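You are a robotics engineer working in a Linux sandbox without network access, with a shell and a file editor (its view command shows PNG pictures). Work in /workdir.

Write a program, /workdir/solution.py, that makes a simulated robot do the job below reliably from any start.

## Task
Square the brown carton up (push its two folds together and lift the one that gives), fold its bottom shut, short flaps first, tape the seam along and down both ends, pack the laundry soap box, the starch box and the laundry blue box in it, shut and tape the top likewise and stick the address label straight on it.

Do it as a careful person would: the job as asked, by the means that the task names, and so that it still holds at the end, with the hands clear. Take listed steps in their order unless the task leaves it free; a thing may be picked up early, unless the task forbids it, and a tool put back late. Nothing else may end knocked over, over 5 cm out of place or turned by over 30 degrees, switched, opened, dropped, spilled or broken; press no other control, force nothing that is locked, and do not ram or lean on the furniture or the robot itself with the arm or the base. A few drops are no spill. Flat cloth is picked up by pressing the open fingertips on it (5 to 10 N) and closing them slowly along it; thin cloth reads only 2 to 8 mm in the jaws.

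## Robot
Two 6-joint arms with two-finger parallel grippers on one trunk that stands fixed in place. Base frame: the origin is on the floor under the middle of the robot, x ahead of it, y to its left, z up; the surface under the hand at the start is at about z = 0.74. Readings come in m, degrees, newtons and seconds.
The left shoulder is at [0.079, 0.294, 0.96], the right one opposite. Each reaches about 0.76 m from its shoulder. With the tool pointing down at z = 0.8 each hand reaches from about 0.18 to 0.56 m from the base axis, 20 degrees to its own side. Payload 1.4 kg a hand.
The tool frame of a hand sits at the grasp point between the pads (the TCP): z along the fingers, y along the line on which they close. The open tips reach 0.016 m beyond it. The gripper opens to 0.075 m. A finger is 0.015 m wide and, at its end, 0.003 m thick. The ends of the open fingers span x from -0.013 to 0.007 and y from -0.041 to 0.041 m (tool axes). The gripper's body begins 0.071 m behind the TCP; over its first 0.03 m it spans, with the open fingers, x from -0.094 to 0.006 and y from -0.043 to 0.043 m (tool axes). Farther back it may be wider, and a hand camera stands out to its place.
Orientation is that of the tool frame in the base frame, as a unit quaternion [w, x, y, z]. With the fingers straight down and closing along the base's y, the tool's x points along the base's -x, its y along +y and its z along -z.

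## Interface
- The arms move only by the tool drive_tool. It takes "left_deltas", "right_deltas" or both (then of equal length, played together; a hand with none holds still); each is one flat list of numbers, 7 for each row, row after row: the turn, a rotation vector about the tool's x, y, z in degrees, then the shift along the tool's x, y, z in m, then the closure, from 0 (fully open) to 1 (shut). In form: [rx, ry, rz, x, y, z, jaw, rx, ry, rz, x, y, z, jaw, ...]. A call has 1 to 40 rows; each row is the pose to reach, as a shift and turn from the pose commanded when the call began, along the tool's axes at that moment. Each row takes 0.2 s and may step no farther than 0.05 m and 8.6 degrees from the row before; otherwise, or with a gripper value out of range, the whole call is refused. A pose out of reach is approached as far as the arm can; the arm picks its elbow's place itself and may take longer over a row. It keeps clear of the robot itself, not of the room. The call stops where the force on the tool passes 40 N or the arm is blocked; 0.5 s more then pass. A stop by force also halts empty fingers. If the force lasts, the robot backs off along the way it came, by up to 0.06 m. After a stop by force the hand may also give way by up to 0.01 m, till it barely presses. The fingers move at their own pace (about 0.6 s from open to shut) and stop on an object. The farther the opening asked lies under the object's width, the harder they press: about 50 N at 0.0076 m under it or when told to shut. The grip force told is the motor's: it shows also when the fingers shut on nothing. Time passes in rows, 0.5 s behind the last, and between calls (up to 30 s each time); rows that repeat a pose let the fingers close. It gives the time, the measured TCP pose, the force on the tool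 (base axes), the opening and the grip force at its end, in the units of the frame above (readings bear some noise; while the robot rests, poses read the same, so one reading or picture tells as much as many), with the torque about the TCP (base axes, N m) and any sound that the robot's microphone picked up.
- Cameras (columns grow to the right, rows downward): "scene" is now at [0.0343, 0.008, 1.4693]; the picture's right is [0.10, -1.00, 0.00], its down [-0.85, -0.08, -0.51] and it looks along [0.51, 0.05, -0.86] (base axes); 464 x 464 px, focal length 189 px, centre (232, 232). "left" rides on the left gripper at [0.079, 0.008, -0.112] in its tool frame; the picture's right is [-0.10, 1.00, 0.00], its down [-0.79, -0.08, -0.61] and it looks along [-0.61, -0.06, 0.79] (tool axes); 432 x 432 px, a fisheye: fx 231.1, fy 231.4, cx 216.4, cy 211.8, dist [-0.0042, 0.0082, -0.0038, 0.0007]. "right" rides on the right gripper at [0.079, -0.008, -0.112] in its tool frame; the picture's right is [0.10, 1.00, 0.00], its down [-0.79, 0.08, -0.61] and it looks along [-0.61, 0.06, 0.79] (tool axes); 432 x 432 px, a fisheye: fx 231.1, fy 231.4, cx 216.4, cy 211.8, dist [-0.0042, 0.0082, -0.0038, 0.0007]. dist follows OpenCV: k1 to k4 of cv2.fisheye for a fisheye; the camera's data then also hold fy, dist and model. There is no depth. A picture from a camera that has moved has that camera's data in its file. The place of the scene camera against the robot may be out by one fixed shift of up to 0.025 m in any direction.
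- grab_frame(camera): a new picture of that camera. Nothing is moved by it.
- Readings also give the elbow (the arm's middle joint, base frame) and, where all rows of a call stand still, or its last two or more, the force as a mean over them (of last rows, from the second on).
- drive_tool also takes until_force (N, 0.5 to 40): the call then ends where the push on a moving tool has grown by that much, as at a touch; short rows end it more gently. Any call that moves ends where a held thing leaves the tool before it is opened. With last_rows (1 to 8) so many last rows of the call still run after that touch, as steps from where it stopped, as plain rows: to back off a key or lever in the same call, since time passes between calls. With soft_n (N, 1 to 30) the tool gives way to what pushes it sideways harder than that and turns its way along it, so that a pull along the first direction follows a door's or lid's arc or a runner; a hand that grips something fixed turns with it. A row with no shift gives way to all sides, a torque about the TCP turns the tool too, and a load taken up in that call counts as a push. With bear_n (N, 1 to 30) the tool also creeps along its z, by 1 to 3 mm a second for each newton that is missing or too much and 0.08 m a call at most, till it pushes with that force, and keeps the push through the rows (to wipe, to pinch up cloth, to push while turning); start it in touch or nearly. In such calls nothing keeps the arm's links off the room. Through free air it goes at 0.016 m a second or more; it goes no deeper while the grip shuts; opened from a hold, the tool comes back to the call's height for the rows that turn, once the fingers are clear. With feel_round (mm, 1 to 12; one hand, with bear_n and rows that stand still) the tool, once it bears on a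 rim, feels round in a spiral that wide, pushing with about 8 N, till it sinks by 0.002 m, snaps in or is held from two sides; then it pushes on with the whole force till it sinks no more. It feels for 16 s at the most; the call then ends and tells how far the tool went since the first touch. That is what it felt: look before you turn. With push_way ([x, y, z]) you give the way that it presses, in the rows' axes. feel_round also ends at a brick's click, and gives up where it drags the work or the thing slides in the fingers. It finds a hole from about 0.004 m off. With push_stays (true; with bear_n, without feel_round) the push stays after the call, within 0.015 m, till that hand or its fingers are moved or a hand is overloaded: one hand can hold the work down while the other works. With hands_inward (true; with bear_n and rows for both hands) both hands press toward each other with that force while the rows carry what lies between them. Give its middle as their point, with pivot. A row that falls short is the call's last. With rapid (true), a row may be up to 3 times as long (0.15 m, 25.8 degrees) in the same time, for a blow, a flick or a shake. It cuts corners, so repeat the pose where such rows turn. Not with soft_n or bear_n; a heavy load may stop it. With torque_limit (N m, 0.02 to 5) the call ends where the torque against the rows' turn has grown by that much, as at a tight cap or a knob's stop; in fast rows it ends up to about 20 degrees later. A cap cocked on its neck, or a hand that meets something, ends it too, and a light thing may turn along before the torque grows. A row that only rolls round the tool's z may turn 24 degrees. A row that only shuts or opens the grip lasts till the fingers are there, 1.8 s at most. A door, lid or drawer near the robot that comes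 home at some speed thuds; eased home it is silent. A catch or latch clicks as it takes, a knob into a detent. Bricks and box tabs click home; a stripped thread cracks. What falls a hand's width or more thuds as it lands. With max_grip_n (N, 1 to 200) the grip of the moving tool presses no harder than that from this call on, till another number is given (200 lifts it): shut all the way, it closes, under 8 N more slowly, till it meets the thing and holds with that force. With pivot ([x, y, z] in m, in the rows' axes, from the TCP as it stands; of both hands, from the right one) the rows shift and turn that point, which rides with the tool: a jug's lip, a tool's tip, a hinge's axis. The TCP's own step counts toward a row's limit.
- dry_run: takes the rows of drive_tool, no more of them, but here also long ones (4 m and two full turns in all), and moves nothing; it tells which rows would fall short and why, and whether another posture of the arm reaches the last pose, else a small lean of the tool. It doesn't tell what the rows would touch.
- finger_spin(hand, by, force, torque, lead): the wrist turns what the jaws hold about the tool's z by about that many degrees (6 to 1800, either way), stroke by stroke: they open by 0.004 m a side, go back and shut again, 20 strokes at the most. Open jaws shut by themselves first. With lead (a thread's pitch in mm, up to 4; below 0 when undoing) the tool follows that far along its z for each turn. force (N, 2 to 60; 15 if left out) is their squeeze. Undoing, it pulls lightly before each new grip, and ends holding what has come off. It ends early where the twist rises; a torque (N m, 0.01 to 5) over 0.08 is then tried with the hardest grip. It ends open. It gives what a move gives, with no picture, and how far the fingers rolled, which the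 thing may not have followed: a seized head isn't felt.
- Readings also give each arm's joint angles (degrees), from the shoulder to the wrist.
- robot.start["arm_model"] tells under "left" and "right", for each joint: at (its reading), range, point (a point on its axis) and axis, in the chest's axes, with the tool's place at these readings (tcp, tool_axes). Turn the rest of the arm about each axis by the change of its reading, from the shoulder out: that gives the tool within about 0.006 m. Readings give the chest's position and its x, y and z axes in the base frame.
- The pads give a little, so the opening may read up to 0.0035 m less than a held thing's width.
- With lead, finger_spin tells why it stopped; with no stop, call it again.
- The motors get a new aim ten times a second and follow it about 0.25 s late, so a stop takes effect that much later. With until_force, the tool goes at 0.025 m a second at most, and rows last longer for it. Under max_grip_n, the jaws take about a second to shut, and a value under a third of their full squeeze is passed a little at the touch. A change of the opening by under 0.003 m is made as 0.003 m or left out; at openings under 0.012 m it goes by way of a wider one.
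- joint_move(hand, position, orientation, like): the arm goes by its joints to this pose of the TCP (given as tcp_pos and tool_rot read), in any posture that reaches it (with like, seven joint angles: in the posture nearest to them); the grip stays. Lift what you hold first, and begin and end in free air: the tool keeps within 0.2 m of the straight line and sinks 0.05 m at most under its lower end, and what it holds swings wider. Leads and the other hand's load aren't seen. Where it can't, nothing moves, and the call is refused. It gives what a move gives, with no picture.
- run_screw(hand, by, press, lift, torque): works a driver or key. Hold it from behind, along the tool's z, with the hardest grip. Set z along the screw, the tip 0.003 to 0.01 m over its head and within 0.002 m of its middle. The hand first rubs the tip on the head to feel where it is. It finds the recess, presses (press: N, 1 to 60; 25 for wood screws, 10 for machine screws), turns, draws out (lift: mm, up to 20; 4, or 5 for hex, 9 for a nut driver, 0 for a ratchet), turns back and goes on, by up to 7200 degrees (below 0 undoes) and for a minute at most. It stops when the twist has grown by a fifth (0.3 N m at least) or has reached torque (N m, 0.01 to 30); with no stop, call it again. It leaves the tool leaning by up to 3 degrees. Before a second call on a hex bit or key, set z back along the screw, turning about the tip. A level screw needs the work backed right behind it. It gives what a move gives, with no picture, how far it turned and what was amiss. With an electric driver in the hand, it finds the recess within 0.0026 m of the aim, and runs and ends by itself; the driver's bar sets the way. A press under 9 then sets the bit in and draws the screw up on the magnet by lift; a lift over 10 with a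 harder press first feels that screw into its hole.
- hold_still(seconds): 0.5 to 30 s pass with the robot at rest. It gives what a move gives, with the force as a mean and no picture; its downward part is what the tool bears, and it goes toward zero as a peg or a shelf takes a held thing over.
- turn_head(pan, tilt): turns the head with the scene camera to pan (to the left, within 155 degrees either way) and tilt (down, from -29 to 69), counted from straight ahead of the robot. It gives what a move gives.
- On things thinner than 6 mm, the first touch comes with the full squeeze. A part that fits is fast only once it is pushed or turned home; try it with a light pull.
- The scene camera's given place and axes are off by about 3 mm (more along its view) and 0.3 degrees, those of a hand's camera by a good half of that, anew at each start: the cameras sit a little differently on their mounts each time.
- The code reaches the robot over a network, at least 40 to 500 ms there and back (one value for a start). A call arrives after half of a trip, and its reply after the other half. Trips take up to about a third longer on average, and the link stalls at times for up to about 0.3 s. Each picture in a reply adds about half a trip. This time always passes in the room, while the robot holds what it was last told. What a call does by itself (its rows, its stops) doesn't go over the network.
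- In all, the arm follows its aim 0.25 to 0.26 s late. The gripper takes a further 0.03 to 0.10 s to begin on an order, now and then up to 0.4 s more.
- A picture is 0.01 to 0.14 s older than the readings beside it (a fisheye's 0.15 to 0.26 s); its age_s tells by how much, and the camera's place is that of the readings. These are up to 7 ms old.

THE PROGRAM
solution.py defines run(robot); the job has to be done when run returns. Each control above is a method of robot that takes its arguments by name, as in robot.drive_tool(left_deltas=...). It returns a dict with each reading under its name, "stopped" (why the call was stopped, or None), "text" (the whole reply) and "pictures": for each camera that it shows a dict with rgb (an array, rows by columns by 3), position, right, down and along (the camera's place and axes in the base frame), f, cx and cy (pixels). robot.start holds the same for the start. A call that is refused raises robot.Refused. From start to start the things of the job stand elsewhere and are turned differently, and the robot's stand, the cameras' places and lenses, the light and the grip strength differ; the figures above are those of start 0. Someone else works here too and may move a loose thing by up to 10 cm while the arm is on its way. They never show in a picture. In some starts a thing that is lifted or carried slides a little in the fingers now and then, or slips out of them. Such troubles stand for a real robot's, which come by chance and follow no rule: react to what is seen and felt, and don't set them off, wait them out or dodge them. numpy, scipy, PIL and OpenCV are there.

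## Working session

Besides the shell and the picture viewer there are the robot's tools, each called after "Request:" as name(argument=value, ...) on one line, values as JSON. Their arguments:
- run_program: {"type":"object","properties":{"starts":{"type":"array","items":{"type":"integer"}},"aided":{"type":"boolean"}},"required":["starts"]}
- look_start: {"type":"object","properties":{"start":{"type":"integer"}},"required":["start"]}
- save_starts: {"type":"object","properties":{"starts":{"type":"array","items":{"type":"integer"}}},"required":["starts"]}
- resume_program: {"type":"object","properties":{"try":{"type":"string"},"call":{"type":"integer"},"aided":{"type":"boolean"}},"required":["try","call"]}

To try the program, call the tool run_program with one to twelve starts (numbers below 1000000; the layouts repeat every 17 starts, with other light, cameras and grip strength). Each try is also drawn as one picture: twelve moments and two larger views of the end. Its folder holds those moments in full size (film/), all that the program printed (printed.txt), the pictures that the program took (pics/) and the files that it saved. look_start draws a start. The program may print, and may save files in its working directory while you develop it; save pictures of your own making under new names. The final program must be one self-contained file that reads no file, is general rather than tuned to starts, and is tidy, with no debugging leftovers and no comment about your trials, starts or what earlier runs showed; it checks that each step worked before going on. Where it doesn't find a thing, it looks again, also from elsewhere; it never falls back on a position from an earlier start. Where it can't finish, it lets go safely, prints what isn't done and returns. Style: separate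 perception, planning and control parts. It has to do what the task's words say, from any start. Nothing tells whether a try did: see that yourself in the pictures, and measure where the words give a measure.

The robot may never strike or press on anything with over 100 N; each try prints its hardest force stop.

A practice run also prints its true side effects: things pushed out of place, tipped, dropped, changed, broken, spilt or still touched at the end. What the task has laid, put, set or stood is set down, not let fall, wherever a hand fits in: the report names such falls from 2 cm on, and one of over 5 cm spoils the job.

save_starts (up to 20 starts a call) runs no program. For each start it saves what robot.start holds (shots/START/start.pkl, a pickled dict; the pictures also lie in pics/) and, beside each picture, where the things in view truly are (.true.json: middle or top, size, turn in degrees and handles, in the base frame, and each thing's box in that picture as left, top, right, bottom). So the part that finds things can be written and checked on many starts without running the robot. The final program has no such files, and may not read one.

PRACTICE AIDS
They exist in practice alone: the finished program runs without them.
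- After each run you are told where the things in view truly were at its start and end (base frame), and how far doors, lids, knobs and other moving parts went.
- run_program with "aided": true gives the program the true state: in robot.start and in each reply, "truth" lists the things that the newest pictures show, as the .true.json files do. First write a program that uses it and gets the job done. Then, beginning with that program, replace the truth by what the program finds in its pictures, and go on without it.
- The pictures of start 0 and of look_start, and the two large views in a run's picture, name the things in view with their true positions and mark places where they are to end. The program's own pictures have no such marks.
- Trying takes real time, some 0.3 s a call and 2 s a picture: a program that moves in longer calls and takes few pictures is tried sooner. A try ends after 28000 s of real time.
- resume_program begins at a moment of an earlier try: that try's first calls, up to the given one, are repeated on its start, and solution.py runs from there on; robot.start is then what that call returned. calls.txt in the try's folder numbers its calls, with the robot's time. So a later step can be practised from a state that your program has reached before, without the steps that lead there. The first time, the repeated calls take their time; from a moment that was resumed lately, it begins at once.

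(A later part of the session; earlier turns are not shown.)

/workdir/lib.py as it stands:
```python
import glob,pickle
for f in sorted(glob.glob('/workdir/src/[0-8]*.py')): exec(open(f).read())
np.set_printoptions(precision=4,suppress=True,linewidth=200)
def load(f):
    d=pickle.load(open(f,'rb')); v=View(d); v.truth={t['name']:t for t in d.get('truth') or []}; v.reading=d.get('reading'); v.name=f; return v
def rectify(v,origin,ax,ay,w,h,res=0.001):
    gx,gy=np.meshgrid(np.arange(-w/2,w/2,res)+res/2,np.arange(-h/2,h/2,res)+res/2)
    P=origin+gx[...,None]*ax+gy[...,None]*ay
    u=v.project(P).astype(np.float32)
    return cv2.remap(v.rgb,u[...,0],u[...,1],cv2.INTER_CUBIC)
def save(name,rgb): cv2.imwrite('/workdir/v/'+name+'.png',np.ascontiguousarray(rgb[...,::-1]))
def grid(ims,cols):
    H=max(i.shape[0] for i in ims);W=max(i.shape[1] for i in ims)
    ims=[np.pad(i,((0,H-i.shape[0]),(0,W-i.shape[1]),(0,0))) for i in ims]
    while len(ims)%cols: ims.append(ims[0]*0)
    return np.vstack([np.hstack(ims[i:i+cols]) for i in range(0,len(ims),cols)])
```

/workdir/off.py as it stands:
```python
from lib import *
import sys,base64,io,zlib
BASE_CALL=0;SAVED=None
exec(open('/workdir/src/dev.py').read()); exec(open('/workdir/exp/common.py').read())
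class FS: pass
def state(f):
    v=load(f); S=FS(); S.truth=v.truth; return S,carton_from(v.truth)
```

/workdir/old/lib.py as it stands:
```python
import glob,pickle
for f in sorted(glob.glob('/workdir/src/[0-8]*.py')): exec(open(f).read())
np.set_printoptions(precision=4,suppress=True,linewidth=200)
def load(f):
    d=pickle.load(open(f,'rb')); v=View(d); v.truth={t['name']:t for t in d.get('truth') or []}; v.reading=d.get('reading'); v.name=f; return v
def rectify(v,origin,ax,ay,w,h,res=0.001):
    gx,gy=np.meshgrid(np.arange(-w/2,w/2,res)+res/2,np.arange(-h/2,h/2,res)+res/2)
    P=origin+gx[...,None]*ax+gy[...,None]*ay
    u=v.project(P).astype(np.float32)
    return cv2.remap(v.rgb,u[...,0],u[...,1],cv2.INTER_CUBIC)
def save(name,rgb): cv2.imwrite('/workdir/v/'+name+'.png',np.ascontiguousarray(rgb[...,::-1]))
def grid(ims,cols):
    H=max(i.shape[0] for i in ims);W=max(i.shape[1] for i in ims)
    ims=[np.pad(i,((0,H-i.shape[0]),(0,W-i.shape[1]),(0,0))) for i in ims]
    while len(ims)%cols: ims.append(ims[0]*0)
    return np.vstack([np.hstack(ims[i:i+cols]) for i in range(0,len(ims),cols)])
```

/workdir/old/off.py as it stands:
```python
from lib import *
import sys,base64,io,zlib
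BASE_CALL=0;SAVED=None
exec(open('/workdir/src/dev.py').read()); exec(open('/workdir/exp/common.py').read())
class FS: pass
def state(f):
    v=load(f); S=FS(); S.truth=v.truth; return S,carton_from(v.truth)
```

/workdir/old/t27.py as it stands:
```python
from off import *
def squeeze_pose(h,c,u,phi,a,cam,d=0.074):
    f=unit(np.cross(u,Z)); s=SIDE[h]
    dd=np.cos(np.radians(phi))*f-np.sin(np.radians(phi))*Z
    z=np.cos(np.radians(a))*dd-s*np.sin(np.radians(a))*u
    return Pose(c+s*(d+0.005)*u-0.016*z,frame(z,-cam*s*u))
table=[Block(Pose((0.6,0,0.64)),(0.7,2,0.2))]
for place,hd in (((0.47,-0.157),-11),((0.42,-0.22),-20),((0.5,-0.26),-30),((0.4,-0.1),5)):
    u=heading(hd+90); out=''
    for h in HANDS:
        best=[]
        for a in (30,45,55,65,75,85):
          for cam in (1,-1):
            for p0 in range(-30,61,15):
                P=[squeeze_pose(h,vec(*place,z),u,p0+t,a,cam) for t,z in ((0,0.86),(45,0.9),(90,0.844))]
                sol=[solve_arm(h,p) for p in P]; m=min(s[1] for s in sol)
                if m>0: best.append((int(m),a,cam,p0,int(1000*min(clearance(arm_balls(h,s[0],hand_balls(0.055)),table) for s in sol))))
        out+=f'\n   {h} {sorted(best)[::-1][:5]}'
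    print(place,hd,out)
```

```bash
cd /workdir && cat exp/common.py
```

```text
def cal0(A):
    A.error['left'].values=vec(0.0154, 0.0009, 0.0015, 0.8532, 0.297, -0.2147, 0.1644, -0.3613, 0.1609, 2.7239, 0.0795, -1.0374, -0.0002, -0.0006, 0.0009, 0.0169, -0.1254, 0.1074)
    A.error['right'].values=vec(-0.0036, 0.0001, 0.0029, 0.3732, 0.0603, -0.8316, -0.6367, 0.028, 0.1129, -0.7261, -1.6167, 3.1362, -0.0014, 0.0019, 0.0027, 0.2626, 0.1264, 0.1504)
def tube(S):
    T=S.truth; l,r=vec(*T['brown carton left wall']['centre']),vec(*T['brown carton right wall']['centre'])
    return (l+r)/2, unit(l-r), vec(*T['brown carton back wall']['axis'])
def hold(h,c,u,phi,a,cam,d=0.104):
    f=unit(np.cross(u,Z)); s=SIDE[h]
    dd=np.cos(np.radians(phi))*f-np.sin(np.radians(phi))*Z
    z=np.cos(np.radians(a))*dd-s*np.sin(np.radians(a))*u
    R=frame(z,-cam*s*u)
    return Pose(c+s*(d+0.007)*u-0.016*z,R)
def turn(S,A,c0,u,h0,h1,c1=None,F=7,off=0*Z,par=None,opening=0.055):
    par=par or {'left':(58,-1,35),'right':(45,1,10)}
    c1=vec(*(c0 if c1 is None else c1)[:2],0.74+h1); jaw=jaw_for(opening)
    H=lambda h,c,phi,out=0: hold(h,c,u,phi+par[h][2],*par[h][:2],d=0.104+out)
    P=lambda h,c,phi: pressing(h,H(h,c,phi),-SIDE[h]*F*u)
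    path=[]
    for t in np.linspace(0,1,10):
        a=np.radians(90*t); c=c0+(c1-c0)*t; c[2]=0.74+h0*np.cos(a)+h1*np.sin(a)+0.02
        path.append((c+rot(u,90*t)@off,90*t))
    path.append((c1+rot(u,90)@off,90))
    S.say('margins',[[int(reach_margin(h,P(h,*s))) for s in path] for h in HANDS])
    for h in HANDS: A.travel(h,H(h,c0+off,0,0.025),room(S)+[Block(Pose(c0,frame(Z,u)),(0.21,2*h1,2*h0))],jaw); A.rest(h)
    for h in HANDS: A.look(h)
    A.follow({h:[H(h,c0+off,0),P(h,c0+off,0)] for h in HANDS},speed=0.04); S.say(S.angles(),tube(S))
    A.look('scene')
    A.follow({h:[P(h,*s) for s in path[:-1]] for h in HANDS},speed=0.08,spin=25); A.look('scene'); S.say(S.angles(),tube(S))
    A.follow({h:[P(h,*path[-1])] for h in HANDS},speed=0.04,spin=25); S.say(S.angles(),tube(S))
    A.follow({h:[H(h,*path[-1]),H(h,*path[-1],0.025),H(h,path[-1][0]+0.04*Z,70,0.05)] for h in HANDS},speed=0.08); A.look('scene'); S.say(S.angles(),tube(S))
def room(S,skip=()):
    B=[Block(Pose((0.6,0,0.64)),(0.7,2,0.2)),Block(Pose((0,0,1.0)),(0.1,0.1,1.2)),Block(Pose((0,0,0.7)),(0.33,0.8,0.32)),Block(Pose((0.72,-0.18,0.87)),(0.16,0.44,0.27))]
    for n,t in S.truth.items():
        if 'size' in t and 'centre' in t and 'carton' not in n and 'leaflet' not in n and n not in skip: B.append(Block(Pose(t['centre'],rot(Z,t['yaw'])),t['size']))
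    return B
ROLLER=vec(0.141,-0.050,0)
GRIP=Pose((-0.05,-0.0235,-0.002),rot(Z,3)@rot(Y,-30)@DOWN)
def gun_pose(centre,lean,travel=Y):
    R=rot(np.cross(Z,travel),lean)@np.column_stack([-Z,-travel,np.cross(Z,travel)])
    return Pose(centre-R@ROLLER,R)*GRIP
def take_gun(S,A,K):
    t=S.truth['blue tape gun']; G=K['gun']=Pose(t['centre'],rot(Z,t['yaw']))*GRIP
    A.travel('right',G.shifted(0.06*Z),room(S)+K['C'].blocks(),OPEN,speed=0.25); A.rest('right'); A.look('right'); A.move('right',G,speed=0.06); A.grip('right',SHUT); A.wait(0.5)
    A.shift('right',0.15*Z,speed=0.08); A.wait(0.5); A.look('right'); S.say(S.truth['blue tape gun'])
GUN_BALLS=np.array([[*GRIP.inv()(vec(x,y,0)),r] for x,y,r in ((0.141,-0.05,0.03),(0.09,-0.03,0.035),(0.033,0.009,0.062),(-0.05,-0.025,0.02),(-0.14,-0.028,0.02))])
def roller(A): return (A.pose('right')*GRIP.inv())(ROLLER)
def gunsay(S,A,tag=''):
    G=A.pose('right')*GRIP.inv(); t=S.truth['blue tape gun']
    S.say(tag,'roller',roller(A),'n',G.R[:,2],'centre',G.p,'true',t['centre'],t['yaw'],t['tilt'])
WN={'left':LEFT,'back':BACK,'right':RIGHT,'front':FRONT}
def carton_from(T,old=None):
    C=Carton(Pose(),90.0 if old is None else old.square)
    if old: C.flaps=dict(old.flaps)
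    for n,t in T.items():
        w=n.split()
        if n.startswith('brown carton') and 'now' in t:
            if w[3]=='wall': C.square=180-t['now'] if w[2]=='back' else t['now']
            else: C.flaps[TOP if w[3]=='top' else BOTTOM,WN[w[2]]]=t['now']
    a,b=[],[]
    for n,t in T.items():
        w=n.split()
        if n=='brown carton': a.append(C.wall(FRONT)[0].p); b.append(t['centre'])
        elif n.startswith('brown carton') and 'now' in t:
            if w[3]=='wall': a.append(C.wall(WN[w[2]])[0].p); b.append(t['centre'])
            else:
                k=(TOP if w[3]=='top' else BOTTOM,WN[w[2]]); a+=[C.flap(*k).pose.p,C.hinge(*k).p]; b+=[t['centre'],t['pivot']]
    a,b=np.array(a),np.array(b)
    if len(a)<4: return old
    R=Rotation.align_vectors(b-b.mean(0),a-a.mean(0))[0].as_matrix()
    C.pose=Pose(b.mean(0)-R@a.mean(0),R); C.res=np.abs(C.pose(a)-b).max(); return C
def see(S,A,K,tag='',cam='scene'):
    A.look(cam); C=K['C']=carton_from(S.seen,K.get('C'))
    S.say(tag,'c',C.pose.p,'x',C.pose.R[:,0].round(2),'z',C.pose.R[:,2].round(2),'sq',C.square,'B',[C.flaps[BOTTOM,w] for w in range(4)],'T',[C.flaps[TOP,w] for w in range(4)]); return C
def pinch(C,end,wall,bend,cam,skew=0,along=0,depth=0.03):
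    F=C.hinge(end,wall)*Pose(R=rot(X,-bend))
    return F*Pose((along,0,FLAP-depth),rot(Y,skew)@frame(-Z,cam*X))
def corners(C):
    S=np.array([[x,y,z] for x in(-1,1) for y in(-1,1) for z in(-1,1)])
    return np.vstack([b.pose(S*b.half) for b in C.blocks()])
def placed(C,pose):
    D=Carton(pose,C.square); D.flaps=dict(C.flaps); return D
def standing(place,head,end):
    return Pose(vec(*place[:2],TABLE_Z+(0.12 if end==BOTTOM else 0.05)),frame(end*Z,heading(head)))
def plan_turn(C,goal,end,wall,hand):
    up=rot(np.cross(end*C.pose.R[:,2],Z),90); axis=np.cross(end*C.pose.R[:,2],Z)
    local=C.pose.inv()(corners(C)); best=None
    for flip in (0,180):
      yaw=wrap(yaw_of(goal.R[:,0])+flip-yaw_of(up@C.pose.R[:,0]))
      if abs(yaw)>125: continue
      for start in (0.0,0.3,0.6):
        way=[]
        for t in np.linspace(0,1,11):
            R=rot(Z,yaw*np.clip((t-start)/(1-start),0,1))@rot(axis,90*min(t/0.8,1))@C.pose.R
            p=C.pose.p+t*(goal.p-C.pose.p); p[2]=TABLE_Z-(local@R.T)[:,2].min()+0.015*min(1,t*5); way.append(placed(C,Pose(p,R)))
        way.append(placed(C,Pose(goal.p,R)))
        for cam in (1,-1):
          for skew in (-20,-10,0,10,20):
            for b1 in ((-25,-10,0),(-35,-10,0),(-35,0,0),(-35,-10,-12)):
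              P=[pinch(D,end,wall,b,cam,skew) for D,b in zip(way,np.interp(np.linspace(0,1,12),[0,0.5,1],b1))]
              m=reach_margin(hand,P[0]*Pose(-0.05*Z),*P)
              if best is None or m>best[0]: best=(m,P,(flip,int(yaw),start,cam,skew,b1),way[-1])
    return best
def fold_pose(C,end,wall,angle,R,rho=0.048,off=0,along=0,opening=0):
    F=C.hinge(end,wall)*Pose(R=rot(X,-angle)); n=-F.R[:,1]
    tips=vec([0.007,0,0.016],[-0.013,0,0.016])@R.T
    w=np.exp(-(tips@n)/0.002); w/=w.sum()
    return Pose(F(vec(along,-CARD/2-off,rho))-w@tips,R)
def take_flap(S,A,h,C,end,wall,P):
    F=C.flap(end,wall).pose; tip=P(0.016*Z); along=F.inv()(tip)[0]
    at=lambda d: Pose(F(vec(along,0,FLAP/2-d))-0.016*P.R[:,2],P.R)
    S.say('take',[int(reach_margin(h,p)) for p in (at(-0.015),at(0.04),P)])
    A.travel(h,at(-0.015),room(S)+C.blocks(),OPEN); A.rest(h); A.move(h,at(0.04),speed=0.08); A.move(h,(P,jaw_for(0.02)),speed=0.04); A.grip(h,SHUT)
    if A.opening(h)<0.0015: raise StepFailed('no flap')
def aiming(head,down,cam):
    z=np.cos(np.radians(down))*heading(head)-np.sin(np.radians(down))*Z
    return frame(z,cam*heading(head+90))

SHUT_BALLS=hand_balls(0)
def tilted(head,fore,side,cam):
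    return frame(np.tan(np.radians(fore))*heading(head)+np.tan(np.radians(side))*heading(head+90)-Z,heading(head+180+cam))
def level(head,fore,cam=0):
    return rot(heading(head+90),-fore)@frame(-Z,heading(head+180+cam))
FINGERS=np.array([[x,s*t,z] for s in (-1,1) for x,t,z in ((0.007,0.003,0.015),(-0.006,0.003,0.015),(0.008,0.014,-0.034),(-0.053,0.014,-0.034))])
def crease_moment(wall,angle): return (0.55 if wall in SHORT_WALLS else 0.8)*np.radians(0.384*angle+4.7)
def others(C,end,wall): return [b for b,k in zip(C.blocks(),[0]*4+list(C.flaps)) if k!=(end,wall) and not (k and k[1] in SHORT_WALLS and C.flaps[k]>50)]
def judge(h,P,B,balls):
    m=reach_margin(h,*P)
    return (m,-1) if m<5 else (m,clearance(np.vstack([carried(p,balls) for p in P]),B))
def brief(S): return ' '.join(x for x in S.angles().split() if S.end+'f' in x or 'lw' in x)+' '+S.where()[:22]
def straddle_pose(C,end,wall,cam,skew,along,u,depth):
    return C.hinge(end,wall)*Pose((along,u,-depth),rot(Y,skew)@frame(-Z,cam*X))*Pose(-0.015*Z)
def plan_straddle(C,end,wall,blocks,hands=HANDS):
    B=blocks+[C.flap(end,w) for w in LONG_WALLS]; out=[]
    for h in hands:
      for cam in (1,-1):
        for skew in (-30,-20,-10,0,10,20,30):
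          for along in (-0.04,-0.03,-0.02,-0.01,0,0.01,0.02,0.03,0.04):
            m,g=judge(h,[straddle_pose(C,end,wall,cam,skew,along,0.018,d) for d in (-0.065,0,0.036)],B,hand_balls(0.064))
            out.append((round(min(g,0.02)+min(m,15)/1500-abs(along)/10,4),h,int(m),round(g,3),(cam,skew,along)))
    return sorted(out,key=lambda o:-o[0])
def overbend(S,A,K,end,wall,hands=HANDS):
    S.end='bt'[end==TOP]
    C=K['C']; r=plan_straddle(C,end,wall,room(S),hands)[0]; S.say(r); h=r[1]
    Q=lambda u,d: straddle_pose(C,end,wall,*r[-1],u,d)
    A.travel(h,Q(0.018,-0.065),room(S)+C.blocks(),jaw_for(0.064)); A.rest(h)
    A.move(h,Q(0.018,-0.03),pressing(h,Q(0.018,0),-7*Z),pressing(h,Q(0.02,0.018),-8*Z),speed=0.05); S.say('in',brief(S))
    A.move(h,(pressing(h,Q(0.014,0.036),-8*Z),jaw_for(0.044)),speed=0.04); S.say('deep',brief(S))
    A.move(h,(pressing(h,Q(0.007,0.036),-6*Z),jaw_for(0.028)),speed=0.02,max_grip_n=25); A.wait(2); S.say('squeezed',brief(S))
    A.move(h,(Q(0.018,0.01),jaw_for(0.06)),Q(0.018,-0.065),speed=0.08,max_grip_n=200); A.rest(h); return see(S,A,K)
def relocate(S,A,K,end,place,head,h='right'):
    C=K['C']; goal=placed(C,C.pose.turned(rot(Z,wrap(head-yaw_of(C.pose.R[:,0]),180))).shifted(vec(*place,C.pose.p[2])-C.pose.p))
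    m,w,cam,skew=max((reach_margin(h,*[pinch(D,end,w,C.flaps[end,w],cam,skew).shifted(z*Z) for D in (C,goal) for z in (0,0.045)])-abs(skew)/3,w,cam,skew) for w in LONG_WALLS for cam in (1,-1) for skew in (-20,0,20))
    S.say('relocate',m,w,cam,skew); take_flap(S,A,h,C,end,w,pinch(C,end,w,C.flaps[end,w],cam,skew))
    A.move(h,pinch(goal,end,w,C.flaps[end,w],cam,skew),speed=0.08,spin=30); A.grip(h,jaw_for(0.03)); A.move(h,A.goal(h)*Pose(-0.06*Z)); return see(S,A,K)
def plan_hold(C,end,wall,hand,blocks,others):
    B=blocks+[b for b,k in zip(C.blocks(),[0]*4+list(C.flaps)) if k!=(end,wall)]; out=[]
    for cam in (1,-1):
      for skew in (-45,-30,-15,0,15,30,45):
        for along in ((-0.03,0,0.03) if wall in SHORT_WALLS else (-0.06,0,0.06)):
          for bend in (0,-10,-20):
            P=pinch(C,end,wall,C.flaps[end,wall]+bend,cam,skew,along,0.02)
            sol=[solve_arm(hand,p) for p in (P,P*Pose(-0.05*Z))]; m=min(s[1] for s in sol)
            if m<5: continue
            b=arm_balls(hand,sol[0][0],hand_balls(0.004)); g=clearance(arm_balls(hand,sol[0][0],hand_balls(0.05)),B); o=clearance(b,(),others)
            out.append((round(min(g,0.015)+min(m,15)/1000+min(o,0.03)+bend/4000,4),(cam,skew,along,bend),int(m),round(g,3),round(o,3),P))
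    return sorted(out,key=lambda o:-o[0])
CAMERA_AT=vec(0.079,0,-0.112)
def viewpoint(h,target,az,el,dist,blocks,others=None):
    best=None
    for da in (0,15,-15,30,-30):
      for de in (0,12,-12):
        for dd in (0,0.06):
          for roll in (0,40,-40,80,-80):
            sight=-(np.cos(np.radians(el+de))*heading(az+da)+np.sin(np.radians(el+de))*Z)
            R=frame(sight,-Z+0.01*heading(az))@rot(Z,180+roll)@rot(Y,12)
            P=Pose(target-(dist+dd)*sight-R@CAMERA_AT,R); j,m=solve_arm(h,P)
            for Pq in (P,):
              if m<6: continue
              g=clearance(arm_balls(h,j,hand_balls(0.075)),blocks,others)
              if g<0.025: continue
              s=min(g,0.03)*1000+min(m,12)-abs(da)/4-abs(de)/3-dd*80-abs(roll)/40
              if best is None or s>best[0]: best=(s,P,(da,de,dd,roll,int(m),round(g,3)))
    return best

TIP=vec(-0.008,0,0.016); BACKLINE=unit([-0.045,0,-0.05])
def stroke_pose(C,end,wall,a,side,along,lap=0.024,flat=40,cam=0):
    H=C.hinge(end,wall); tilt=np.interp(a,[0,50,70,80,100,122],[27,flat-3,flat,flat-2,28,20])
    R=rot(H.R[:,1],side)@level(yaw_of(H.R[:,1]),-tilt,cam); F=H*Pose(R=rot(X,-a))
    if a<=90-(48-tilt): at=F(vec(along,-CARD/2,FLAP)); return Pose(at-R@(TIP+lap*BACKLINE),R),at
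    at=F(vec(along,-CARD/2,FLAP-lap)); return Pose(at-R@TIP,R),at
def plan_stroke(C,end,wall,blocks,last,hands=HANDS,flat=40):
    out=[]; B=blocks+others(C,end,wall)
    for h in hands:
      for cam in (0,15,-15,30,-30):
        for side in (-24,-16,-8,0,8,16,24):
          for along in (-0.02,-0.01,0,0.01,0.02):
            m,g=judge(h,[stroke_pose(C,end,wall,a,side,along,flat=flat,cam=cam)[0] for a in (0,50,75,last)],B,SHUT_BALLS[8:])
            out.append((round(min(g,0.02)+min(m,15)/1500-abs(along)/10-abs(cam)/10000,4),h,int(m),round(g,3),dict(side=side,along=along,flat=flat,cam=cam)))
            if m<0: break
    return sorted(out,key=lambda o:-o[0])
def stroke(S,A,K,end,wall,steps=((0,10,20,30,41,52),(62,72),(80,90),(100,112),(124,)),hands=HANDS,err=0*Z,flat=40):
    S.end='bt'[end==TOP]
    C=K['C']; r=plan_stroke(C,end,wall,room(S),steps[-1][-1],hands,flat)[0]; S.say(r); h=r[1]; H=C.hinge(end,wall)
    def P(a):
        Q,at=stroke_pose(C,end,wall,a,**r[-1]); F=1.0+crease_moment(wall,max(a,12))/max(H.inv()(at)[1],0.017)
        return pressing(h,Q,-F*Z,at).shifted(err)
    A.travel(h,stroke_pose(C,end,wall,0,**r[-1])[0].shifted(0.025*Z+err),room(S)+C.blocks(),SHUT); A.rest(h)
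    for angs in steps:
        if A.move(h,*[P(a) for a in angs],speed=0.06,spin=20): raise StepFailed('stop')
        D=carton_from(S.truth,C); S.say(angs[-1],brief(S),'tip',D.hinge(end,wall).inv()(A.pose(h)(TIP)).round(3),A.force(h))
    A.move(h,*[stroke_pose(C,end,wall,a,**r[-1])[0].shifted(dz*Z) for a,dz in ((90,0.005),(60,0.02),(50,0.06))],speed=0.1); A.rest(h); return see(S,A,K)
def long_pose(C,end,wall,a,fore,lean,along=0,rho=0.055,off=0):
    H=C.hinge(end,wall); F=H*Pose(R=rot(X,-a)); away=H.R[:,0]*np.sign(H.R[0,0])
    R=frame(np.tan(np.radians(lean))*H.R[:,1]+np.tan(np.radians(fore))*away-Z,-away)
    at=F(vec(0,-CARD/2-0.002-off,rho))+along*away
    return Pose(at-R@vec(-0.002,0,0.015),R),at,F.R[:,1]
def close_long(S,A,K,end,steps=((0,8),(16,),(24,),(32,),(45,),(60,75),(90,)),extra=0):
    C=K['C']; W=dict(zip(HANDS,sorted(LONG_WALLS,key=lambda w:-C.wall(w)[0].p[1]))); par={}
    for h in HANDS:
        par[h]=max(((min(reach_margin(h,*[long_pose(C,end,W[h],a,f,l,off=o)[0] for a,o in ((0,0.02),(45,0),(90,0))]),20)-abs(f)/5-abs(l-35)/4,f,l) for f in (-10,0,10,20,30) for l in (30,35,45)))
    S.say(par)
    def P(h,a):
        Q,at,n=long_pose(C,end,W[h],a,*par[h][1:]); return pressing(h,Q,n*(crease_moment(W[h],a)/0.055+extra),at)
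    for h in HANDS: A.travel(h,long_pose(C,end,W[h],0,*par[h][1:],off=0.02)[0],room(S)+C.blocks(),SHUT); A.rest(h)
    for angs in steps:
        stop=A.follow({h:[P(h,a) for a in angs] for h in HANDS},speed=0.05)
        S.say(angs[-1],brief(S),A.force('left'),A.force('right'))
        if stop: raise StepFailed(stop)
    see(S,A,K)
    A.follow({h:[long_pose(C,end,W[h],a,*par[h][1:],off=o)[0] for a,o in ((75,0),(55,0.005),(45,0.04))] for h in HANDS},speed=0.08)
    return see(S,A,K)
def settle(A,h,P,tol=0.001):
    for _ in range(4):
        off=P.p-A.pose(h).p
        if np.linalg.norm(off)<tol: break
        A.move(h,A.goal(h).shifted(off),speed=0.05)
    return off
def press_pose(C,end,wall,z,inset=0.036,lean=10):
    H=C.hinge(end,wall); R=frame(np.tan(np.radians(lean))*H.R[:,1]-Z,-H.R[:,1])
    return Pose(H(vec(0,inset,z))-R@vec(-0.003,0,0.016),R)
def push_long(S,A,K,h,end,wall,steps,down=2,rho=0.06):
    C=K['C']
    _,f,l=max(((min(reach_margin(h,*[long_pose(C,end,wall,a,f,l,off=o)[0] for a,o in ((0,0.02),(45,0),(90,0))]),20)-abs(f)/5-abs(l-40)/4,f,l) for f in (-10,0,10,20,30) for l in (30,40,50)))
    S.say('push',h,_,f,l)
    def P(a):
        Q,at,n=long_pose(C,end,wall,a,f,l,rho=np.interp(a,[50,90],[rho,0.054])); return pressing(h,Q,n*(crease_moment(wall,a)/rho)-down*Z*min(1,a/15),at)
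    A.travel(h,long_pose(C,end,wall,0,f,l,rho=rho,off=0.02)[0],room(S)+C.blocks(),SHUT); A.rest(h); yield
    for angs in steps:
        stop=A.move(h,*[P(a) for a in angs],speed=0.05)
        S.say(angs[-1],brief(S),A.force('left'),A.force('right'))
        if stop: raise StepFailed(stop)
def end_pinch(C,end,wall,a,skew,cam=-1,rho=0.05,inset=0.022,toward=heading(130)):
    H=C.hinge(end,wall); s=np.sign(H.R[:,0]@toward); F=H*Pose(R=rot(X,-a))
    z=-np.sin(np.radians(skew))*s*X-np.cos(np.radians(skew))*Z
    R=frame(z,cam*(Z-s*X))
    return F*Pose(vec(s*(0.097-inset),0,rho)-0.012*z,R)

def shut_long(S,A,K,end):
    C=K['C']; first,second=sorted(LONG_WALLS,key=lambda w:-C.wall(w)[0].p@heading(40)); h='right'
    E=lambda a,D=C: end_pinch(D,end,first,a,75,inset=0.03); a0=C.flaps[end,first]
    A.travel('left',E(a0)*Pose(-0.05*Z),room(S)+C.blocks(),jaw_for(0.04)); A.rest('left'); A.look('left')
    A.move('left',E(a0),speed=0.05); settle(A,'left',E(a0)); A.grip('left',SHUT); C=see(S,A,K)
    Q=lambda z: press_pose(C,end,second,z,lean=15,inset=0.04)
    A.travel(h,Q(0.045),room(S)+C.blocks(),OPEN); settle(A,h,Q(0.045)); A.look(h)
    off=A.goal(h).p-Q(0.045).p
    A.move(h,pressing(h,Q(0.02),-2*Z).shifted(off),pressing(h,Q(0),-8*Z).shifted(off),speed=0.03); S.say('held',brief(S),A.pose(h).p-Q(0).p,A.force(h))
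    G=A.goal('left'); H=C.hinge(end,first); F=lambda a: G.turned(rot(H.R[:,0],a0-a),H.p)
    for angs in ((15,30),(45,),(60,),(70,)):
        A.move('left',*[F(a) for a in angs],spin=25); S.say(angs[-1],brief(S),A.force('left'),A.opening('left'))
    see(S,A,K)
    A.move(h,Q(0.02),Q(0.08),speed=0.08); A.rest(h); see(S,A,K)
    for _ in push_long(S,A,K,'right',end,second,((0,10,20),(32,45),(60,75),(88,))): pass
    see(S,A,K)
    A.move(h,A.goal(h).shifted(0.04*Z-0.02*C.hinge(end,second).R[:,1]),A.goal(h).shifted(0.08*Z-0.07*C.hinge(end,second).R[:,1]),speed=0.08); see(S,A,K)
    A.move('left',F(55),F(40),spin=25); A.grip('left',jaw_for(0.02)); A.move('left',A.goal('left')*Pose(-0.05*Z),speed=0.08); see(S,A,K)
def gun_view(S,A,target,az,el,dist=0.17):
    v=viewpoint('left',target,az,el,dist,room(S,['blue tape gun'])+S.keep['C'].blocks(),np.vstack([A.balls('right'),carried(A.pose('right'),GUN_BALLS)]))
    A.travel('left',v[1],room(S,['blue tape gun'])+S.keep['C'].blocks()+[Block(Pose(b[:3]),[1.6*b[3]]*3) for b in carried(A.pose('right'),GUN_BALLS)],OPEN); A.wait(0.5); return A.look('left')

def fold_by_end(S,A,K,end,wall,last=82,down=4,goal=None):
    C=K['C']; a0=C.flaps[end,wall]; h='left'; EP=lambda D,a,k: end_pinch(D,end,wall,a,k,rho=0.056,inset=0.024)
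    m,skew=max((min(reach_margin(h,EP(C,a0,k)*Pose(-0.05*Z),*[EP(C,a,k) for a in (a0,45,last)],*([EP(goal,42,k),EP(goal,42,k)*Pose(-0.04*Z)] if goal else [])),20)-abs(k-75)/5,k) for k in (60,68,75,83,90)); S.say('end pinch',m,skew)
    E=EP(C,a0,skew)
    A.travel(h,E*Pose(-0.05*Z),room(S)+C.blocks(),jaw_for(0.04)); A.rest(h)
    A.move(h,E,speed=0.05); settle(A,h,E); A.grip(h,SHUT)
    G=A.goal(h); H=C.hinge(end,wall); F=lambda a: G.turned(rot(H.R[:,0],a0-a),H.p)
    P=lambda a: pressing(h,F(a),-(0.5+down*a/70)*Z,H.p+0.07*H.R[:,0]*np.sign(H.R[:,0]@(G.p-H.p)))
    for angs in ((a0+10,max(a0+15,45),60),(75,),(last,)):
        A.move(h,*[P(a) for a in angs],spin=25); S.say(angs[-1],brief(S),A.force(h))
    A.wait(2)
    A.move(h,P(60),F(42),spin=25); S.say('back',brief(S))
    if goal:
        A.move(h,*[C.pose.toward(goal.pose,t)*C.pose.inv()*F(42) for t in np.linspace(0,1,6)[1:]],speed=0.08,spin=25); S.say('moved',brief(S))
    A.grip(h,jaw_for(0.02)); A.move(h,A.goal(h)*Pose(-0.04*Z),speed=0.08); return see(S,A,K)
def seam(C,end):
    """frame on the shut lid: x from the near end to the far end, z up"""
    x=C.pose.R[:,0]*np.sign(C.pose.R[:,0]@heading(-30))
    return Pose(C.pose(end*(HEIGHT/2+CARD/2)*Z),frame(Z,x))
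def pincer(C,end,a,along,fore,rho=0.058,up=0):
    F=seam(C,end); R=frame(np.tan(np.radians(fore))*F.R[:,0]-Z,-F.R[:,0]); t=np.radians(a)
    at=F(vec(along,0,rho*np.cos(t)+0.002*np.sin(t)-0.002+up))
    return Pose(at-R@vec(0.002 if fore>10 else -0.003,0,0.016),R),at,min(2*(0.072-rho*np.sin(t)+0.002*np.cos(t)),0.075)
def hold_seam(S,A,K,end,along=-0.055):
    C=K['C']; h='left'; a0=np.mean([C.flaps[end,w] for w in LONG_WALLS])
    m,fore=max((min(reach_margin(h,pincer(C,end,a0,along,f,up=0.03)[0],pincer(C,end,90,along,f)[0]),15)-abs(f-15)/5,f) for f in range(0,60,5)); S.say('hold',m,fore)
    Q=pincer(C,end,a0,along,fore,up=0.025)[0]
    A.travel(h,Q,room(S)+C.blocks(),OPEN); settle(A,h,Q); A.look(h); off=A.goal(h).p-Q.p
    def P(a):
        Q,at,o=pincer(C,end,a,along,fore); return pressing(h,Q,-24*Z*np.clip((a-a0)/(90-a0),0,1),at).shifted(off),jaw_for(o)
    for angs in ((a0,50),(60,75),(90,)):
        A.move(h,*[P(a) for a in angs],speed=0.04); S.say(angs[-1],brief(S),A.force(h),A.opening(h))
    return see(S,A,K)

def gun_true(S,A):
    t=S.truth['blue tape gun']; G=A.pose('right')*GRIP.inv(); return (vec(*t['centre'])-G.p).round(3)
class Roll:
    def __init__(s,S,A,F,off=None):
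        s.S,s.A,s.F=S,A,F; s.fix=0*Z if off is None else F.R.T@off
    def Q(s,x,z,L): return gun_pose(s.F(vec(x,0,z)),L,-s.F.R[:,0])
    def P(s,x,z,L,fx,fz): return pressing('right',s.Q(x,z,L),s.F.R@vec(fx,0,fz+5),s.F(vec(x,0,z))).shifted(s.F.R@s.fix)
    def go(s,*steps,speed=0.04):
        for x,z,L,fx,fz in steps:
            stop=s.A.move('right',s.P(x,z,L,fx,fz),speed=speed,spin=20)
            at=s.F.inv()(roller(s.A)); s.fix=s.fix+0.6*(vec(x,0,z)-at)*[fx==0,1,fz==0]
            G=s.F.R.T@(s.A.pose('right')*GRIP.inv()).R
            s.S.say((x,z,L,fx,fz),at.round(3),'L',int(np.degrees(np.arcsin(G[0,0]))),'axis',G[::2,2].round(2),(s.F.R.T@s.A.force('right')).round(),s.A.opening('right'),brief(s.S))
            if stop: raise StepFailed(stop)

HANDLE=vec(-0.0928,-0.017,0)
def gun_truth(t,G):
    def res(w):
        R=from_rotvec(w)@G.R
        return np.r_[(R@HANDLE-np.subtract(t['handles'][0],t['centre']))*1000,np.degrees(np.arccos(R[2,2]))-t['tilt'],0.15*w]
    w=least_squares(res,np.zeros(3)).x; return Pose(t['centre'],from_rotvec(w)@G.R)
class Roll2:
    """steers by the true gun pose"""
    def __init__(s,S,A,F,fix):
        s.S,s.A,s.F=S,A,F; s.fix=fix; s.grip=GRIP; s.update()
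    def update(s):
        s.A.look('right'); H=s.A.pose('right'); s.T=gun_truth(s.S.truth['blue tape gun'],H*s.grip.inv()); s.grip=s.T.inv()*H
    def Q(s,x,z,L): return gun_pose(s.F(vec(x,0,z)),L,-s.F.R[:,0])*GRIP.inv()*s.grip
    def P(s,x,z,L,fx,fz): return pressing('right',s.Q(x,z,L),s.F.R@vec(fx,0,fz+5),s.F(vec(x,0,z))).shifted(s.F.R@s.fix)
    def go(s,*steps,speed=0.04):
        for x,z,L,fx,fz in steps:
            stop=s.A.move('right',s.P(x,z,L,fx,fz),speed=speed,spin=20); s.update()
            at=s.F.inv()(s.T(ROLLER)); s.fix=s.fix+0.6*(vec(x,0,z)-at)*[fx==0,1,fz==0]
            G=s.F.R.T@s.T.R
            s.S.say((x,z,L,fx,fz),at.round(3),'L',int(np.degrees(np.arcsin(G[0,0]))),'axis',np.degrees(G[::2,2]).round(),'grip',rotvec(s.grip.R@GRIP.R.T).round(),(s.F.R.T@s.A.force('right')).round(),brief(s.S))
            if stop: raise StepFailed(stop)
def anchor_pose(h,at,blocks,others):
    best=None
    for hd in range(-90,91,15):
      for f in (0,15,30,45,55,62):
        R=level(hd,f); P=Pose(at-R@vec(0.003 if f>10 else -0.003,0,0.016),R); j,m=solve_arm(h,P); m=min(m,reach_margin(h,P.shifted(0.04*Z)))
        if m<3: continue
        s=min(m,20)-f/5+1000*min(0.06,clearance(arm_balls(h,j,SHUT_BALLS),blocks,others))/3
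        if best is None or s>best[0]: best=(s,P,(hd,f,int(m)))
    return best
def loaded(hand,pose,*loads):
    joints=solve_arm(hand,pose)[0]; J=arm_jacobian(hand,joints)
    torques=sum(J.T@np.r_[f,np.cross(at-pose.p,f)] for f,at in loads)
    return arm_links(hand,joints+torques/JOINT_STIFFNESS)[1]
class Roll3(Roll2):
    def P(s,x,z,L,fx,fz):
        Q=s.Q(x,z,L); return loaded('right',Q,(s.F.R@vec(fx,0,fz),s.F(vec(x,0,z))),(5.3*Z,(Q*s.grip.inv()).p)).shifted(s.F.R@s.fix)
    def sync(s,*step):
        s.fix=0*Z; s.fix=s.F.R.T@(s.A.goal('right')*s.grip.inv())(ROLLER)-s.F.R.T@(s.P(*step)*s.grip.inv())(ROLLER); s.S.say('fix',s.fix)
    def go(s,*steps,speed=0.04):
        for x,z,L,fx,fz,free in steps:
            stop=s.A.move('right',s.P(x,z,L,fx,fz),speed=speed,spin=20); snd=[l for l in s.A.reading['text'].split('\n') if 'heard' in l]; s.update()
            at=s.F.inv()(s.T(ROLLER)); s.fix=s.fix+0.6*(vec(x,0,z)-at)*['x' in free,1,'z' in free]
            G=s.F.R.T@s.T.R
            s.S.say((x,z,L,fx,fz),at.round(3),'L',int(np.degrees(np.arcsin(G[0,0]))),'ax',np.degrees(G[::2,2]).round(),'fix',s.fix.round(3),(s.F.R.T@s.A.force('right')).round(),s.S.where()[:22],stop or '',*snd)
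def put_gun(S,A,K):
    h='right'; G=K['gun']; C=K['C']
    A.travel(h,G.shifted(0.05*Z),room(S,['blue tape gun'])+C.blocks(),load=GUN_BALLS)
    A.move(h,loaded(h,G.shifted(0.01*Z),(5*Z,(G*GRIP.inv()).p)),G.shifted(-0.002*Z),speed=0.04); A.grip(h,jaw_for(0.05)); A.move(h,G.shifted(0.07*Z),speed=0.1); A.look(h); S.say(S.truth['blue tape gun'])
def view_with(S,A,h,target,az,el,dist=0.17):
    B=room(S)+S.keep['C'].blocks(); v=viewpoint(h,target,az,el,dist,B,A.balls(HANDS[h=='left']))
    if v is None: return S.say('no view')
    A.travel(h,v[1],B,OPEN); A.wait(0.5); return A.look(h)
def park(S,A,h,jaw=OPEN): A.travel(h,Pose((0.25,0.42*SIDE[h],1.0),DOWN),room(S)+S.keep['C'].blocks(),jaw)
def label_grip(yaw,tilt,s):
    z=np.cos(np.radians(tilt))*heading(90+yaw)-np.sin(np.radians(tilt))*Z; R=frame(z,s*heading(yaw))
    return Pose(vec(np.clip(yaw/30,-1,1)*0.022,-0.057+0.009,0)-0.012*z,R)
```

```bash
cd /workdir && for f in e8 e11 e23 e24 e25 e31 e32 e33 e34 e35 e36 e37 e38 e39 e40 e41 e44 e45; do echo "#### $f"; cat exp/$f.py; done; grep -n "def squeeze_pose" -A14 old/t27.py; cat lay.py
```

```text
#### e8
def main(S,A,K):
    A.look('left'); A.look('right')
    L=A.aim['left'].shifted(-0.005*Y); R=A.aim['right']
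    h=0.005
    A.follow({'left':[L,L,L],'right':[R.shifted(-0.012*Y),R.shifted(-0.012*Y+h*Z),R.shifted(h*Z)]},speed=0.04)
    for F,up in ((6,0.002),(12,0.008),(20,0.012),(27,0.012),(30,0.016),(30,0.022)):
        d=unit(vec(0,0.34,-up))
        A.follow({'left':[pressing('left',L.shifted(-0.0001*F*Y),-F*d-2*Z)],'right':[pressing('right',R.shifted((h+up)*Z+0.0001*F*Y),F*d)]},speed=0.04,spin=10)
        S.say(F,S.fine(),S.where())
        if S.truth['brown carton left wall']['now']>4: break
    else: return
    R0=R.shifted(h*Z); K.update(L=L,R0=R0)
    for th,F in ((12,22),(20,15),(30,10),(45,7),(60,5),(75,4),(90,4)):
        t=np.radians(th); at=vec(0,0.14*(1-np.cos(t)),0.14*np.sin(t))
        d=unit(vec(0,0.34,0)-at)
        A.follow({'left':[pressing('left',L.shifted(-0.0001*F*Y),-F*d*Y-2*Z)],'right':[pressing('right',R0.shifted(at+(0.0001*F+0.002)*Y),F*d)]},speed=0.04,spin=10)
        S.say(th,S.fine(),S.where())
        if th in (30,60,90): A.look('scene'); A.look('right')
    A.shift('right',vec(0,-0.06,0.02),speed=0.04); S.say(S.fine(),S.where()); A.wait(3); S.say(S.fine()); A.look('scene')
#### e11
def main(S,A,K):
    L,R0=K['L'],K['R0']; d=vec(-0.03,-0.09,0)
    def arc(th,F):
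        t=np.radians(th); at=vec(0,0.14*(1-np.cos(t)),0.14*np.sin(t))
        return pressing('right',R0.shifted(at-0.003*Y+d),F)
    A.shift('left',0.012*Z); A.follow({h:[A.goal(h).shifted(d)] for h in HANDS},speed=0.06); S.say(S.fine(),S.where())
    A.move('right',arc(92,vec(0,3,-8)),speed=0.04,spin=10); S.say(S.fine(),S.where())
    L=L.shifted(d+0.012*Z)
    A.move('left',L.shifted(vec(0,0.01,0.01)),L.shifted(vec(0,0.04,0.07)),L.shifted(vec(-0.05,0.15,0.2)),speed=0.08); S.say(S.fine(),S.where())
    A.move('right',*[arc(th,F) for th,F in ((100,vec(0,2,-8)),(110,vec(0,1,-7)),(120,vec(0,0,-6)),(130,vec(0,0,-5)),(136,vec(0,0,-4)))],speed=0.06,spin=10); S.say(S.fine(),S.where())
    A.move('right',*[arc(th,vec(0,0,-2)) for th in (130,120,110,100)],arc(90,0*Z),arc(90,0*Z).shifted(vec(0,-0.05,0.05)),speed=0.06); A.look('scene'); S.say(S.fine(),S.where())
    cal0(A)
    c,u,ax=tube(S); u=unit(u*[1,1,0])
    turn(S,A,c,u,0.074,0.119,off=0.01*Z)
#### e23
def main(S,A,K):
    cal0(A); see(S,A,K)
    for w in (RIGHT,LEFT): stroke(S,A,K,BOTTOM,w,112,('right',))
    if min(K['C'].flaps[BOTTOM,w] for w in SHORT_WALLS)>70:
        for w in (BACK,FRONT): stroke(S,A,K,BOTTOM,w,92,('right',),F0=13)
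#### e24
def main(S,A,K):
    cal0(A); see(S,A,K)
    held_stroke(S,A,K,BOTTOM,LEFT,RIGHT,135)
    if K['C'].flaps[BOTTOM,LEFT]>40: held_stroke(S,A,K,BOTTOM,RIGHT,FRONT,135)
#### e25
def main(S,A,K):
    cal0(A); see(S,A,K)
    for w in (RIGHT,LEFT): stroke(S,A,K,BOTTOM,w,130,('right',))
#### e31
def main(S,A,K):
    cal0(A); S.end='b'; C=see(S,A,K)
    relocate(S,A,K,BOTTOM,(0.45,-0.15),-12)
    close_long(S,A,K,BOTTOM)
#### e32
def main(S,A,K):
    cal0(A); S.end='b'; C=see(S,A,K)
    shut_long(S,A,K,BOTTOM)
#### e33
def main(S,A,K):
    cal0(A); S.end='b'; C=see(S,A,K)
    A.travel('right',Pose((0.3,-0.45,0.95),DOWN),room(S)+C.blocks(),OPEN)
    C=fold_by_end(S,A,K,BOTTOM,BACK)
    A.travel('left',Pose((0.25,0.3,1.0),DOWN),room(S)+C.blocks(),OPEN)
    take_gun(S,A,K)
    c=vec(0.42,0.0,1.05)
    A.travel('right',gun_pose(c,45,heading(225)),room(S,['blue tape gun'])+C.blocks(),load=GUN_BALLS); A.wait(1); gunsay(S,A)
    for az,el in ((135,10),(90,0),(60,20),(160,-20)):
        try: gun_view(S,A,c+0.02*Z,az,el)
        except Exception as e: S.say(repr(e))
#### e34
def main(S,A,K):
    cal0(A); S.end='b'; C=K['C']; t=S.truth['blue tape gun'] if 'blue tape gun' in S.truth else dict(centre=[0.489,-0.453,0.769],yaw=5)
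    G=Pose(t['centre'],rot(Z,t['yaw'])); B=room(S)+C.blocks()+[Block(G,(0.31,0.125,0.06))]
    for az,el in ((0,85),(-90,40),(-140,35),(-30,50),(60,55),(170,55)):
        v=viewpoint('right',G(vec(0.125,-0.04,0)),az,el,0.17,B)
        if v is None: S.say('none',az,el); continue
        S.say(az,el,v[2]); A.travel('right',v[1],B,OPEN); A.wait(0.5); A.look('right')
#### e35
def main(S,A,K):
    cal0(A); S.end='b'; C=see(S,A,K)
    C=fold_by_end(S,A,K,BOTTOM,FRONT)
    goal=placed(C,C.pose.turned(rot(Z,40)).shifted(vec(0.0,0.04,0)))
    C=fold_by_end(S,A,K,BOTTOM,BACK,goal=goal)
    hold_seam(S,A,K,BOTTOM)
#### e36
def main(S,A,K):
    cal0(A); S.end='b'; C=K['C']; h='right'
    F=seam(C,BOTTOM); t=-F.R[:,0]
    Q=lambda x,z,L: gun_pose(F(vec(x,0,z)),L,t)
    P=lambda x,z,L,fx,fz: pressing(h,Q(x,z,L),F.R@vec(fx,0,fz+5),F(vec(x,0,z)))
    A.travel(h,Q(0.13,-0.04,14),room(S,["blue tape gun"])+C.blocks(),load=GUN_BALLS)
    settle(A,h,Q(0.13,-0.04,12))
    off=K['off']=A.goal(h).p-P(0.13,-0.04,12,0,0).p
    def rep(tag): A.look('scene'); S.say(tag,F.inv()(roller(A)).round(3),'gun err',gun_true(S,A),A.force(h),brief(S))
    rep(off)
    for s in ((0.116,-0.04,10,-4,0),(0.116,-0.012,10,-4,0),(0.113,0.008,10,-3,-3),(0.10,0.012,12,0,-10),(0.07,0.012,15,0,-12),(0.04,0.012,20,0,-12)):
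        A.move(h,P(*s).shifted(off),speed=0.03); rep(s)
    A.look('left')
#### e37
def main(S,A,K):
    cal0(A); S.end='b'; C=K['C']; h='right'
    R=K['R']=Roll(S,A,seam(C,BOTTOM),K['off'])
    R.go((0.114,0.018,11,-1,0),(0.102,0.018,12,0,0),(0.09,0.016,13,0,0),(0.085,0.012,13,0,-5),(0.07,0.012,15,0,-8),(0.055,0.012,17,0,-10),(0.04,0.012,19,0,-10))
    A.look('scene'); A.look('left'); A.look('right')
#### e38
def main(S,A,K):
    cal0(A); S.end='b'; C=K['C']; h='right'; R=K['R']; F=R.F
    G=A.pose('left'); A.move('left',G.shifted(0.02*Z),(G.shifted(0.06*Z)*Pose(-0.02*Z),OPEN),speed=0.05); A.rest('left'); see(S,A,K)
    gun_view(S,A,F(vec(0.06,0,0)),90,35,0.15); see(S,A,K)
    R.go((0.02,0.012,22,0,-10),(0.0,0.012,24,0,-10),(-0.02,0.012,26,0,-10))
    A.look('left'); see(S,A,K)
#### e39
def main(S,A,K):
    cal0(A); S.end='b'; C=K['C']; h='right'; F=seam(C,BOTTOM)
    R=K['R']=Roll2(S,A,F,F.R.T@K['off'])
    R.go((0.114,0.018,11,-1,0),(0.102,0.018,12,0,0),(0.09,0.016,13,0,0),(0.085,0.012,13,0,-5),(0.07,0.012,15,0,-8),(0.055,0.012,17,0,-10),(0.04,0.012,19,0,-10),(0.025,0.012,19,0,-10))
    A.look('left')
    G=A.pose('left'); A.move('left',G.shifted(0.02*Z),(G.shifted(0.06*Z)*Pose(-0.02*Z),OPEN),speed=0.05); A.rest('left'); see(S,A,K)
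    R.go((0.0,0.012,24,0,-10),(-0.02,0.012,26,0,-10),(-0.04,0.012,28,0,-10))
    gun_view(S,A,F(vec(0.06,0,0)),90,45,0.15); see(S,A,K)
#### e40
def main(S,A,K):
    cal0(A); S.end='b'; C=K['C']; h='right'; R=K['R']; F=R.F
    gun_view(S,A,F(vec(0.06,0,0)),90,40,0.17); see(S,A,K)
    R.go((0.0,0.012,24,0,-10),(-0.02,0.012,26,0,-10),(-0.04,0.012,28,0,-10),(-0.06,0.012,30,0,-10))
    A.look('left'); see(S,A,K)
    R.go((-0.075,0.012,32,0,-10),(-0.09,0.012,34,0,-8))
    A.look('left'); see(S,A,K)
#### e41
def main(S,A,K):
    cal0(A); S.end='b'; C=K['C']; h='right'; F=seam(C,BOTTOM)
    R=K['R']=Roll3(S,A,F,0*Z); R.sync(-0.092,0.012,35,-2,-8)
    gun=carried(A.pose('right'),GUN_BALLS); at=F(vec(0.02,0.03,0)); B=room(S,['blue tape gun'])
    _,P,info=anchor_pose('left',at,B,np.vstack([A.balls('right'),gun])); S.say(info)
    A.travel('left',P.shifted(0.03*Z),B+C.blocks()+[Block(Pose(b[:3]),[1.6*b[3]]*3) for b in gun],SHUT); A.rest('left')
    A.move('left',P,pressing('left',P,-14*Z),speed=0.04); see(S,A,K)
    R.go((-0.096,0.012,42,-2,-4,'x'),(-0.098,0.012,48,-2,-1,'x'),(-0.106,0.014,53,-2,0,'xz'),(-0.118,0.012,56,-2,0,'xz'),(-0.122,0.0,57,-1,-1,'xz'),(-0.12,-0.008,57,0,-2,'xz'),(-0.116,-0.01,57,3,-2,'z'),(-0.116,-0.025,56,4,-2,'z'),(-0.116,-0.04,55,4,-2,'z'),(-0.116,-0.055,53,4,-2,'z'))
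    see(S,A,K)
    R.go((-0.116,-0.06,48,4,-1,'z'),(-0.117,-0.06,42,5,0,'z'),(-0.12,-0.06,36,6,0,'z'),(-0.123,-0.06,30,6,0,'z'))
    see(S,A,K)
#### e44
def main(S,A,K):
    cal0(A); h='left'; C=K['C']; t=S.truth['address label']; L=Pose(t['centre'],rot(Z,t['yaw']))
    P=L*label_grip(0,13,-1); Q=P.shifted(-0.04*L.R[:,1]); lab=lambda: {k:v for k,v in S.truth['address label'].items() if k!='name'}
    A.travel(h,Q,room(S,['address label'])+C.blocks(),jaw_for(0.026)); settle(A,h,Q); A.look(h)
    A.shift(h,P.p-Q.p,speed=0.04); settle(A,h,P); A.look(h); A.grip(h,SHUT); A.look(h); S.say(lab(),A.opening(h))
    G=A.goal(h)
    for d in (vec(0,-0.005,0.01),vec(0,-0.02,0.03),vec(0,-0.05,0.06),vec(0,-0.03,0.14)):
        A.move(h,G.shifted(L.R@d),speed=0.03); A.look('scene'); S.say(d,lab(),A.force(h))
    A.look(h); view_with(S,A,'right',vec(*S.truth['address label']['centre']),-90,20,0.25)
#### e45
def main(S,A,K):
    cal0(A); h='left'; C=K['C']; F=seam(C,BOTTOM); lab=lambda: (F.inv()(S.truth['address label']['centre']).round(3),[S.truth['address label'][k] for k in ('yaw','tilt','foot_top_z')])
    L=F*Pose((0,0.028,0.003),rot(Z,-90)); P=L*label_grip(0,15,-1); u=F.R[:,0]; S.say(reach_margin(h,P,P.shifted(0.06*Z)),yaw_of(u))
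    view_with(S,A,'right',F(vec(-0.02,0,0.02)),-100,25,0.26)
    Q=P.shifted(0.07*Z+0.008*u)
    A.travel(h,Q,room(S,['address label'])+C.blocks()); settle(A,h,Q); off=A.goal(h).p-Q.p; A.look('right'); S.say(lab())
    for d in (0.045*Z+0.007*u,0.025*Z+0.003*u,0.008*Z,-0.002*Z):
        A.move(h,P.shifted(d+off),speed=0.03); A.look('right'); S.say(d,lab(),F.inv()(A.pose(h)(0.012*Z)),A.reading.get('text','')[-30:])
    A.move(h,(P.shifted(off+0.005*Z),jaw_for(0.014)),speed=0.01); A.wait(0.7); A.look('right'); S.say('open',lab())
    A.shift(h,-0.03*u,speed=0.03); A.look('right'); S.say('back',lab())
    A.shift(h,-0.02*u+0.05*Z,speed=0.05); A.look('right'); S.say('up',lab(),S.where())
2:def squeeze_pose(h,c,u,phi,a,cam,d=0.074):
3-    f=unit(np.cross(u,Z)); s=SIDE[h]
4-    dd=np.cos(np.radians(phi))*f-np.sin(np.radians(phi))*Z
5-    z=np.cos(np.radians(a))*dd-s*np.sin(np.radians(a))*u
6-    return Pose(c+s*(d+0.005)*u-0.016*z,frame(z,-cam*s*u))
7-table=[Block(Pose((0.6,0,0.64)),(0.7,2,0.2))]
8-for place,hd in (((0.47,-0.157),-11),((0.42,-0.22),-20),((0.5,-0.26),-30),((0.4,-0.1),5)):
9-    u=heading(hd+90); out=''
10-    for h in HANDS:
11-        best=[]
12-        for a in (30,45,55,65,75,85):
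13-          for cam in (1,-1):
14-            for p0 in range(-30,61,15):
15-                P=[squeeze_pose(h,vec(*place,z),u,p0+t,a,cam) for t,z in ((0,0.86),(45,0.9),(90,0.844))]
16-                sol=[solve_arm(h,p) for p in P]; m=min(s[1] for s in sol)
from lib import *
import json
def things(s):
    T={}
    for f in glob.glob(f'shots/{s}/pics/*.true.json'):
        for t in json.load(open(f))['things']: T[t['name']]=t
    return T
if __name__=='__main__':
    ims=[]
    for s in range(17):
        v=View(pickle.load(open(f'shots/{s}/start.pkl','rb'))['pictures']['scene'])
        im=rectify(v,vec(0.5,-0.1,0.74),-Y,-X,1.2,0.72,0.003).copy()
        px=lambda p:(int((0.5-p[1])/0.003),int((0.86-p[0])/0.003))
        T=things(s)
        for n,t in T.items():
            if 'size' not in t or 'centre' not in t: continue
            c=vec(*t['centre']); R=rot(Z,t['yaw']); a,b=t['size'][0]/2,t['size'][1]/2; lo=-a
            if n=='brown carton': a,lo,b=0.24,-0.1,0.119
            P=[c+R@vec(x,y,0) for x,y in ((lo,-b),(a,-b),(a,b),(lo,b))]
            cv2.polylines(im,[np.array([px(p) for p in P])],True,(255,0,0) if 'carton' in n else (255,255,0),1)
        cv2.drawMarker(im,px((0.4,-0.15)),(0,0,255),0,10); cv2.putText(im,str(s),(4,16),0,0.6,(255,255,255),2); ims.append(im)
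    save('a',grid(ims,4))
```

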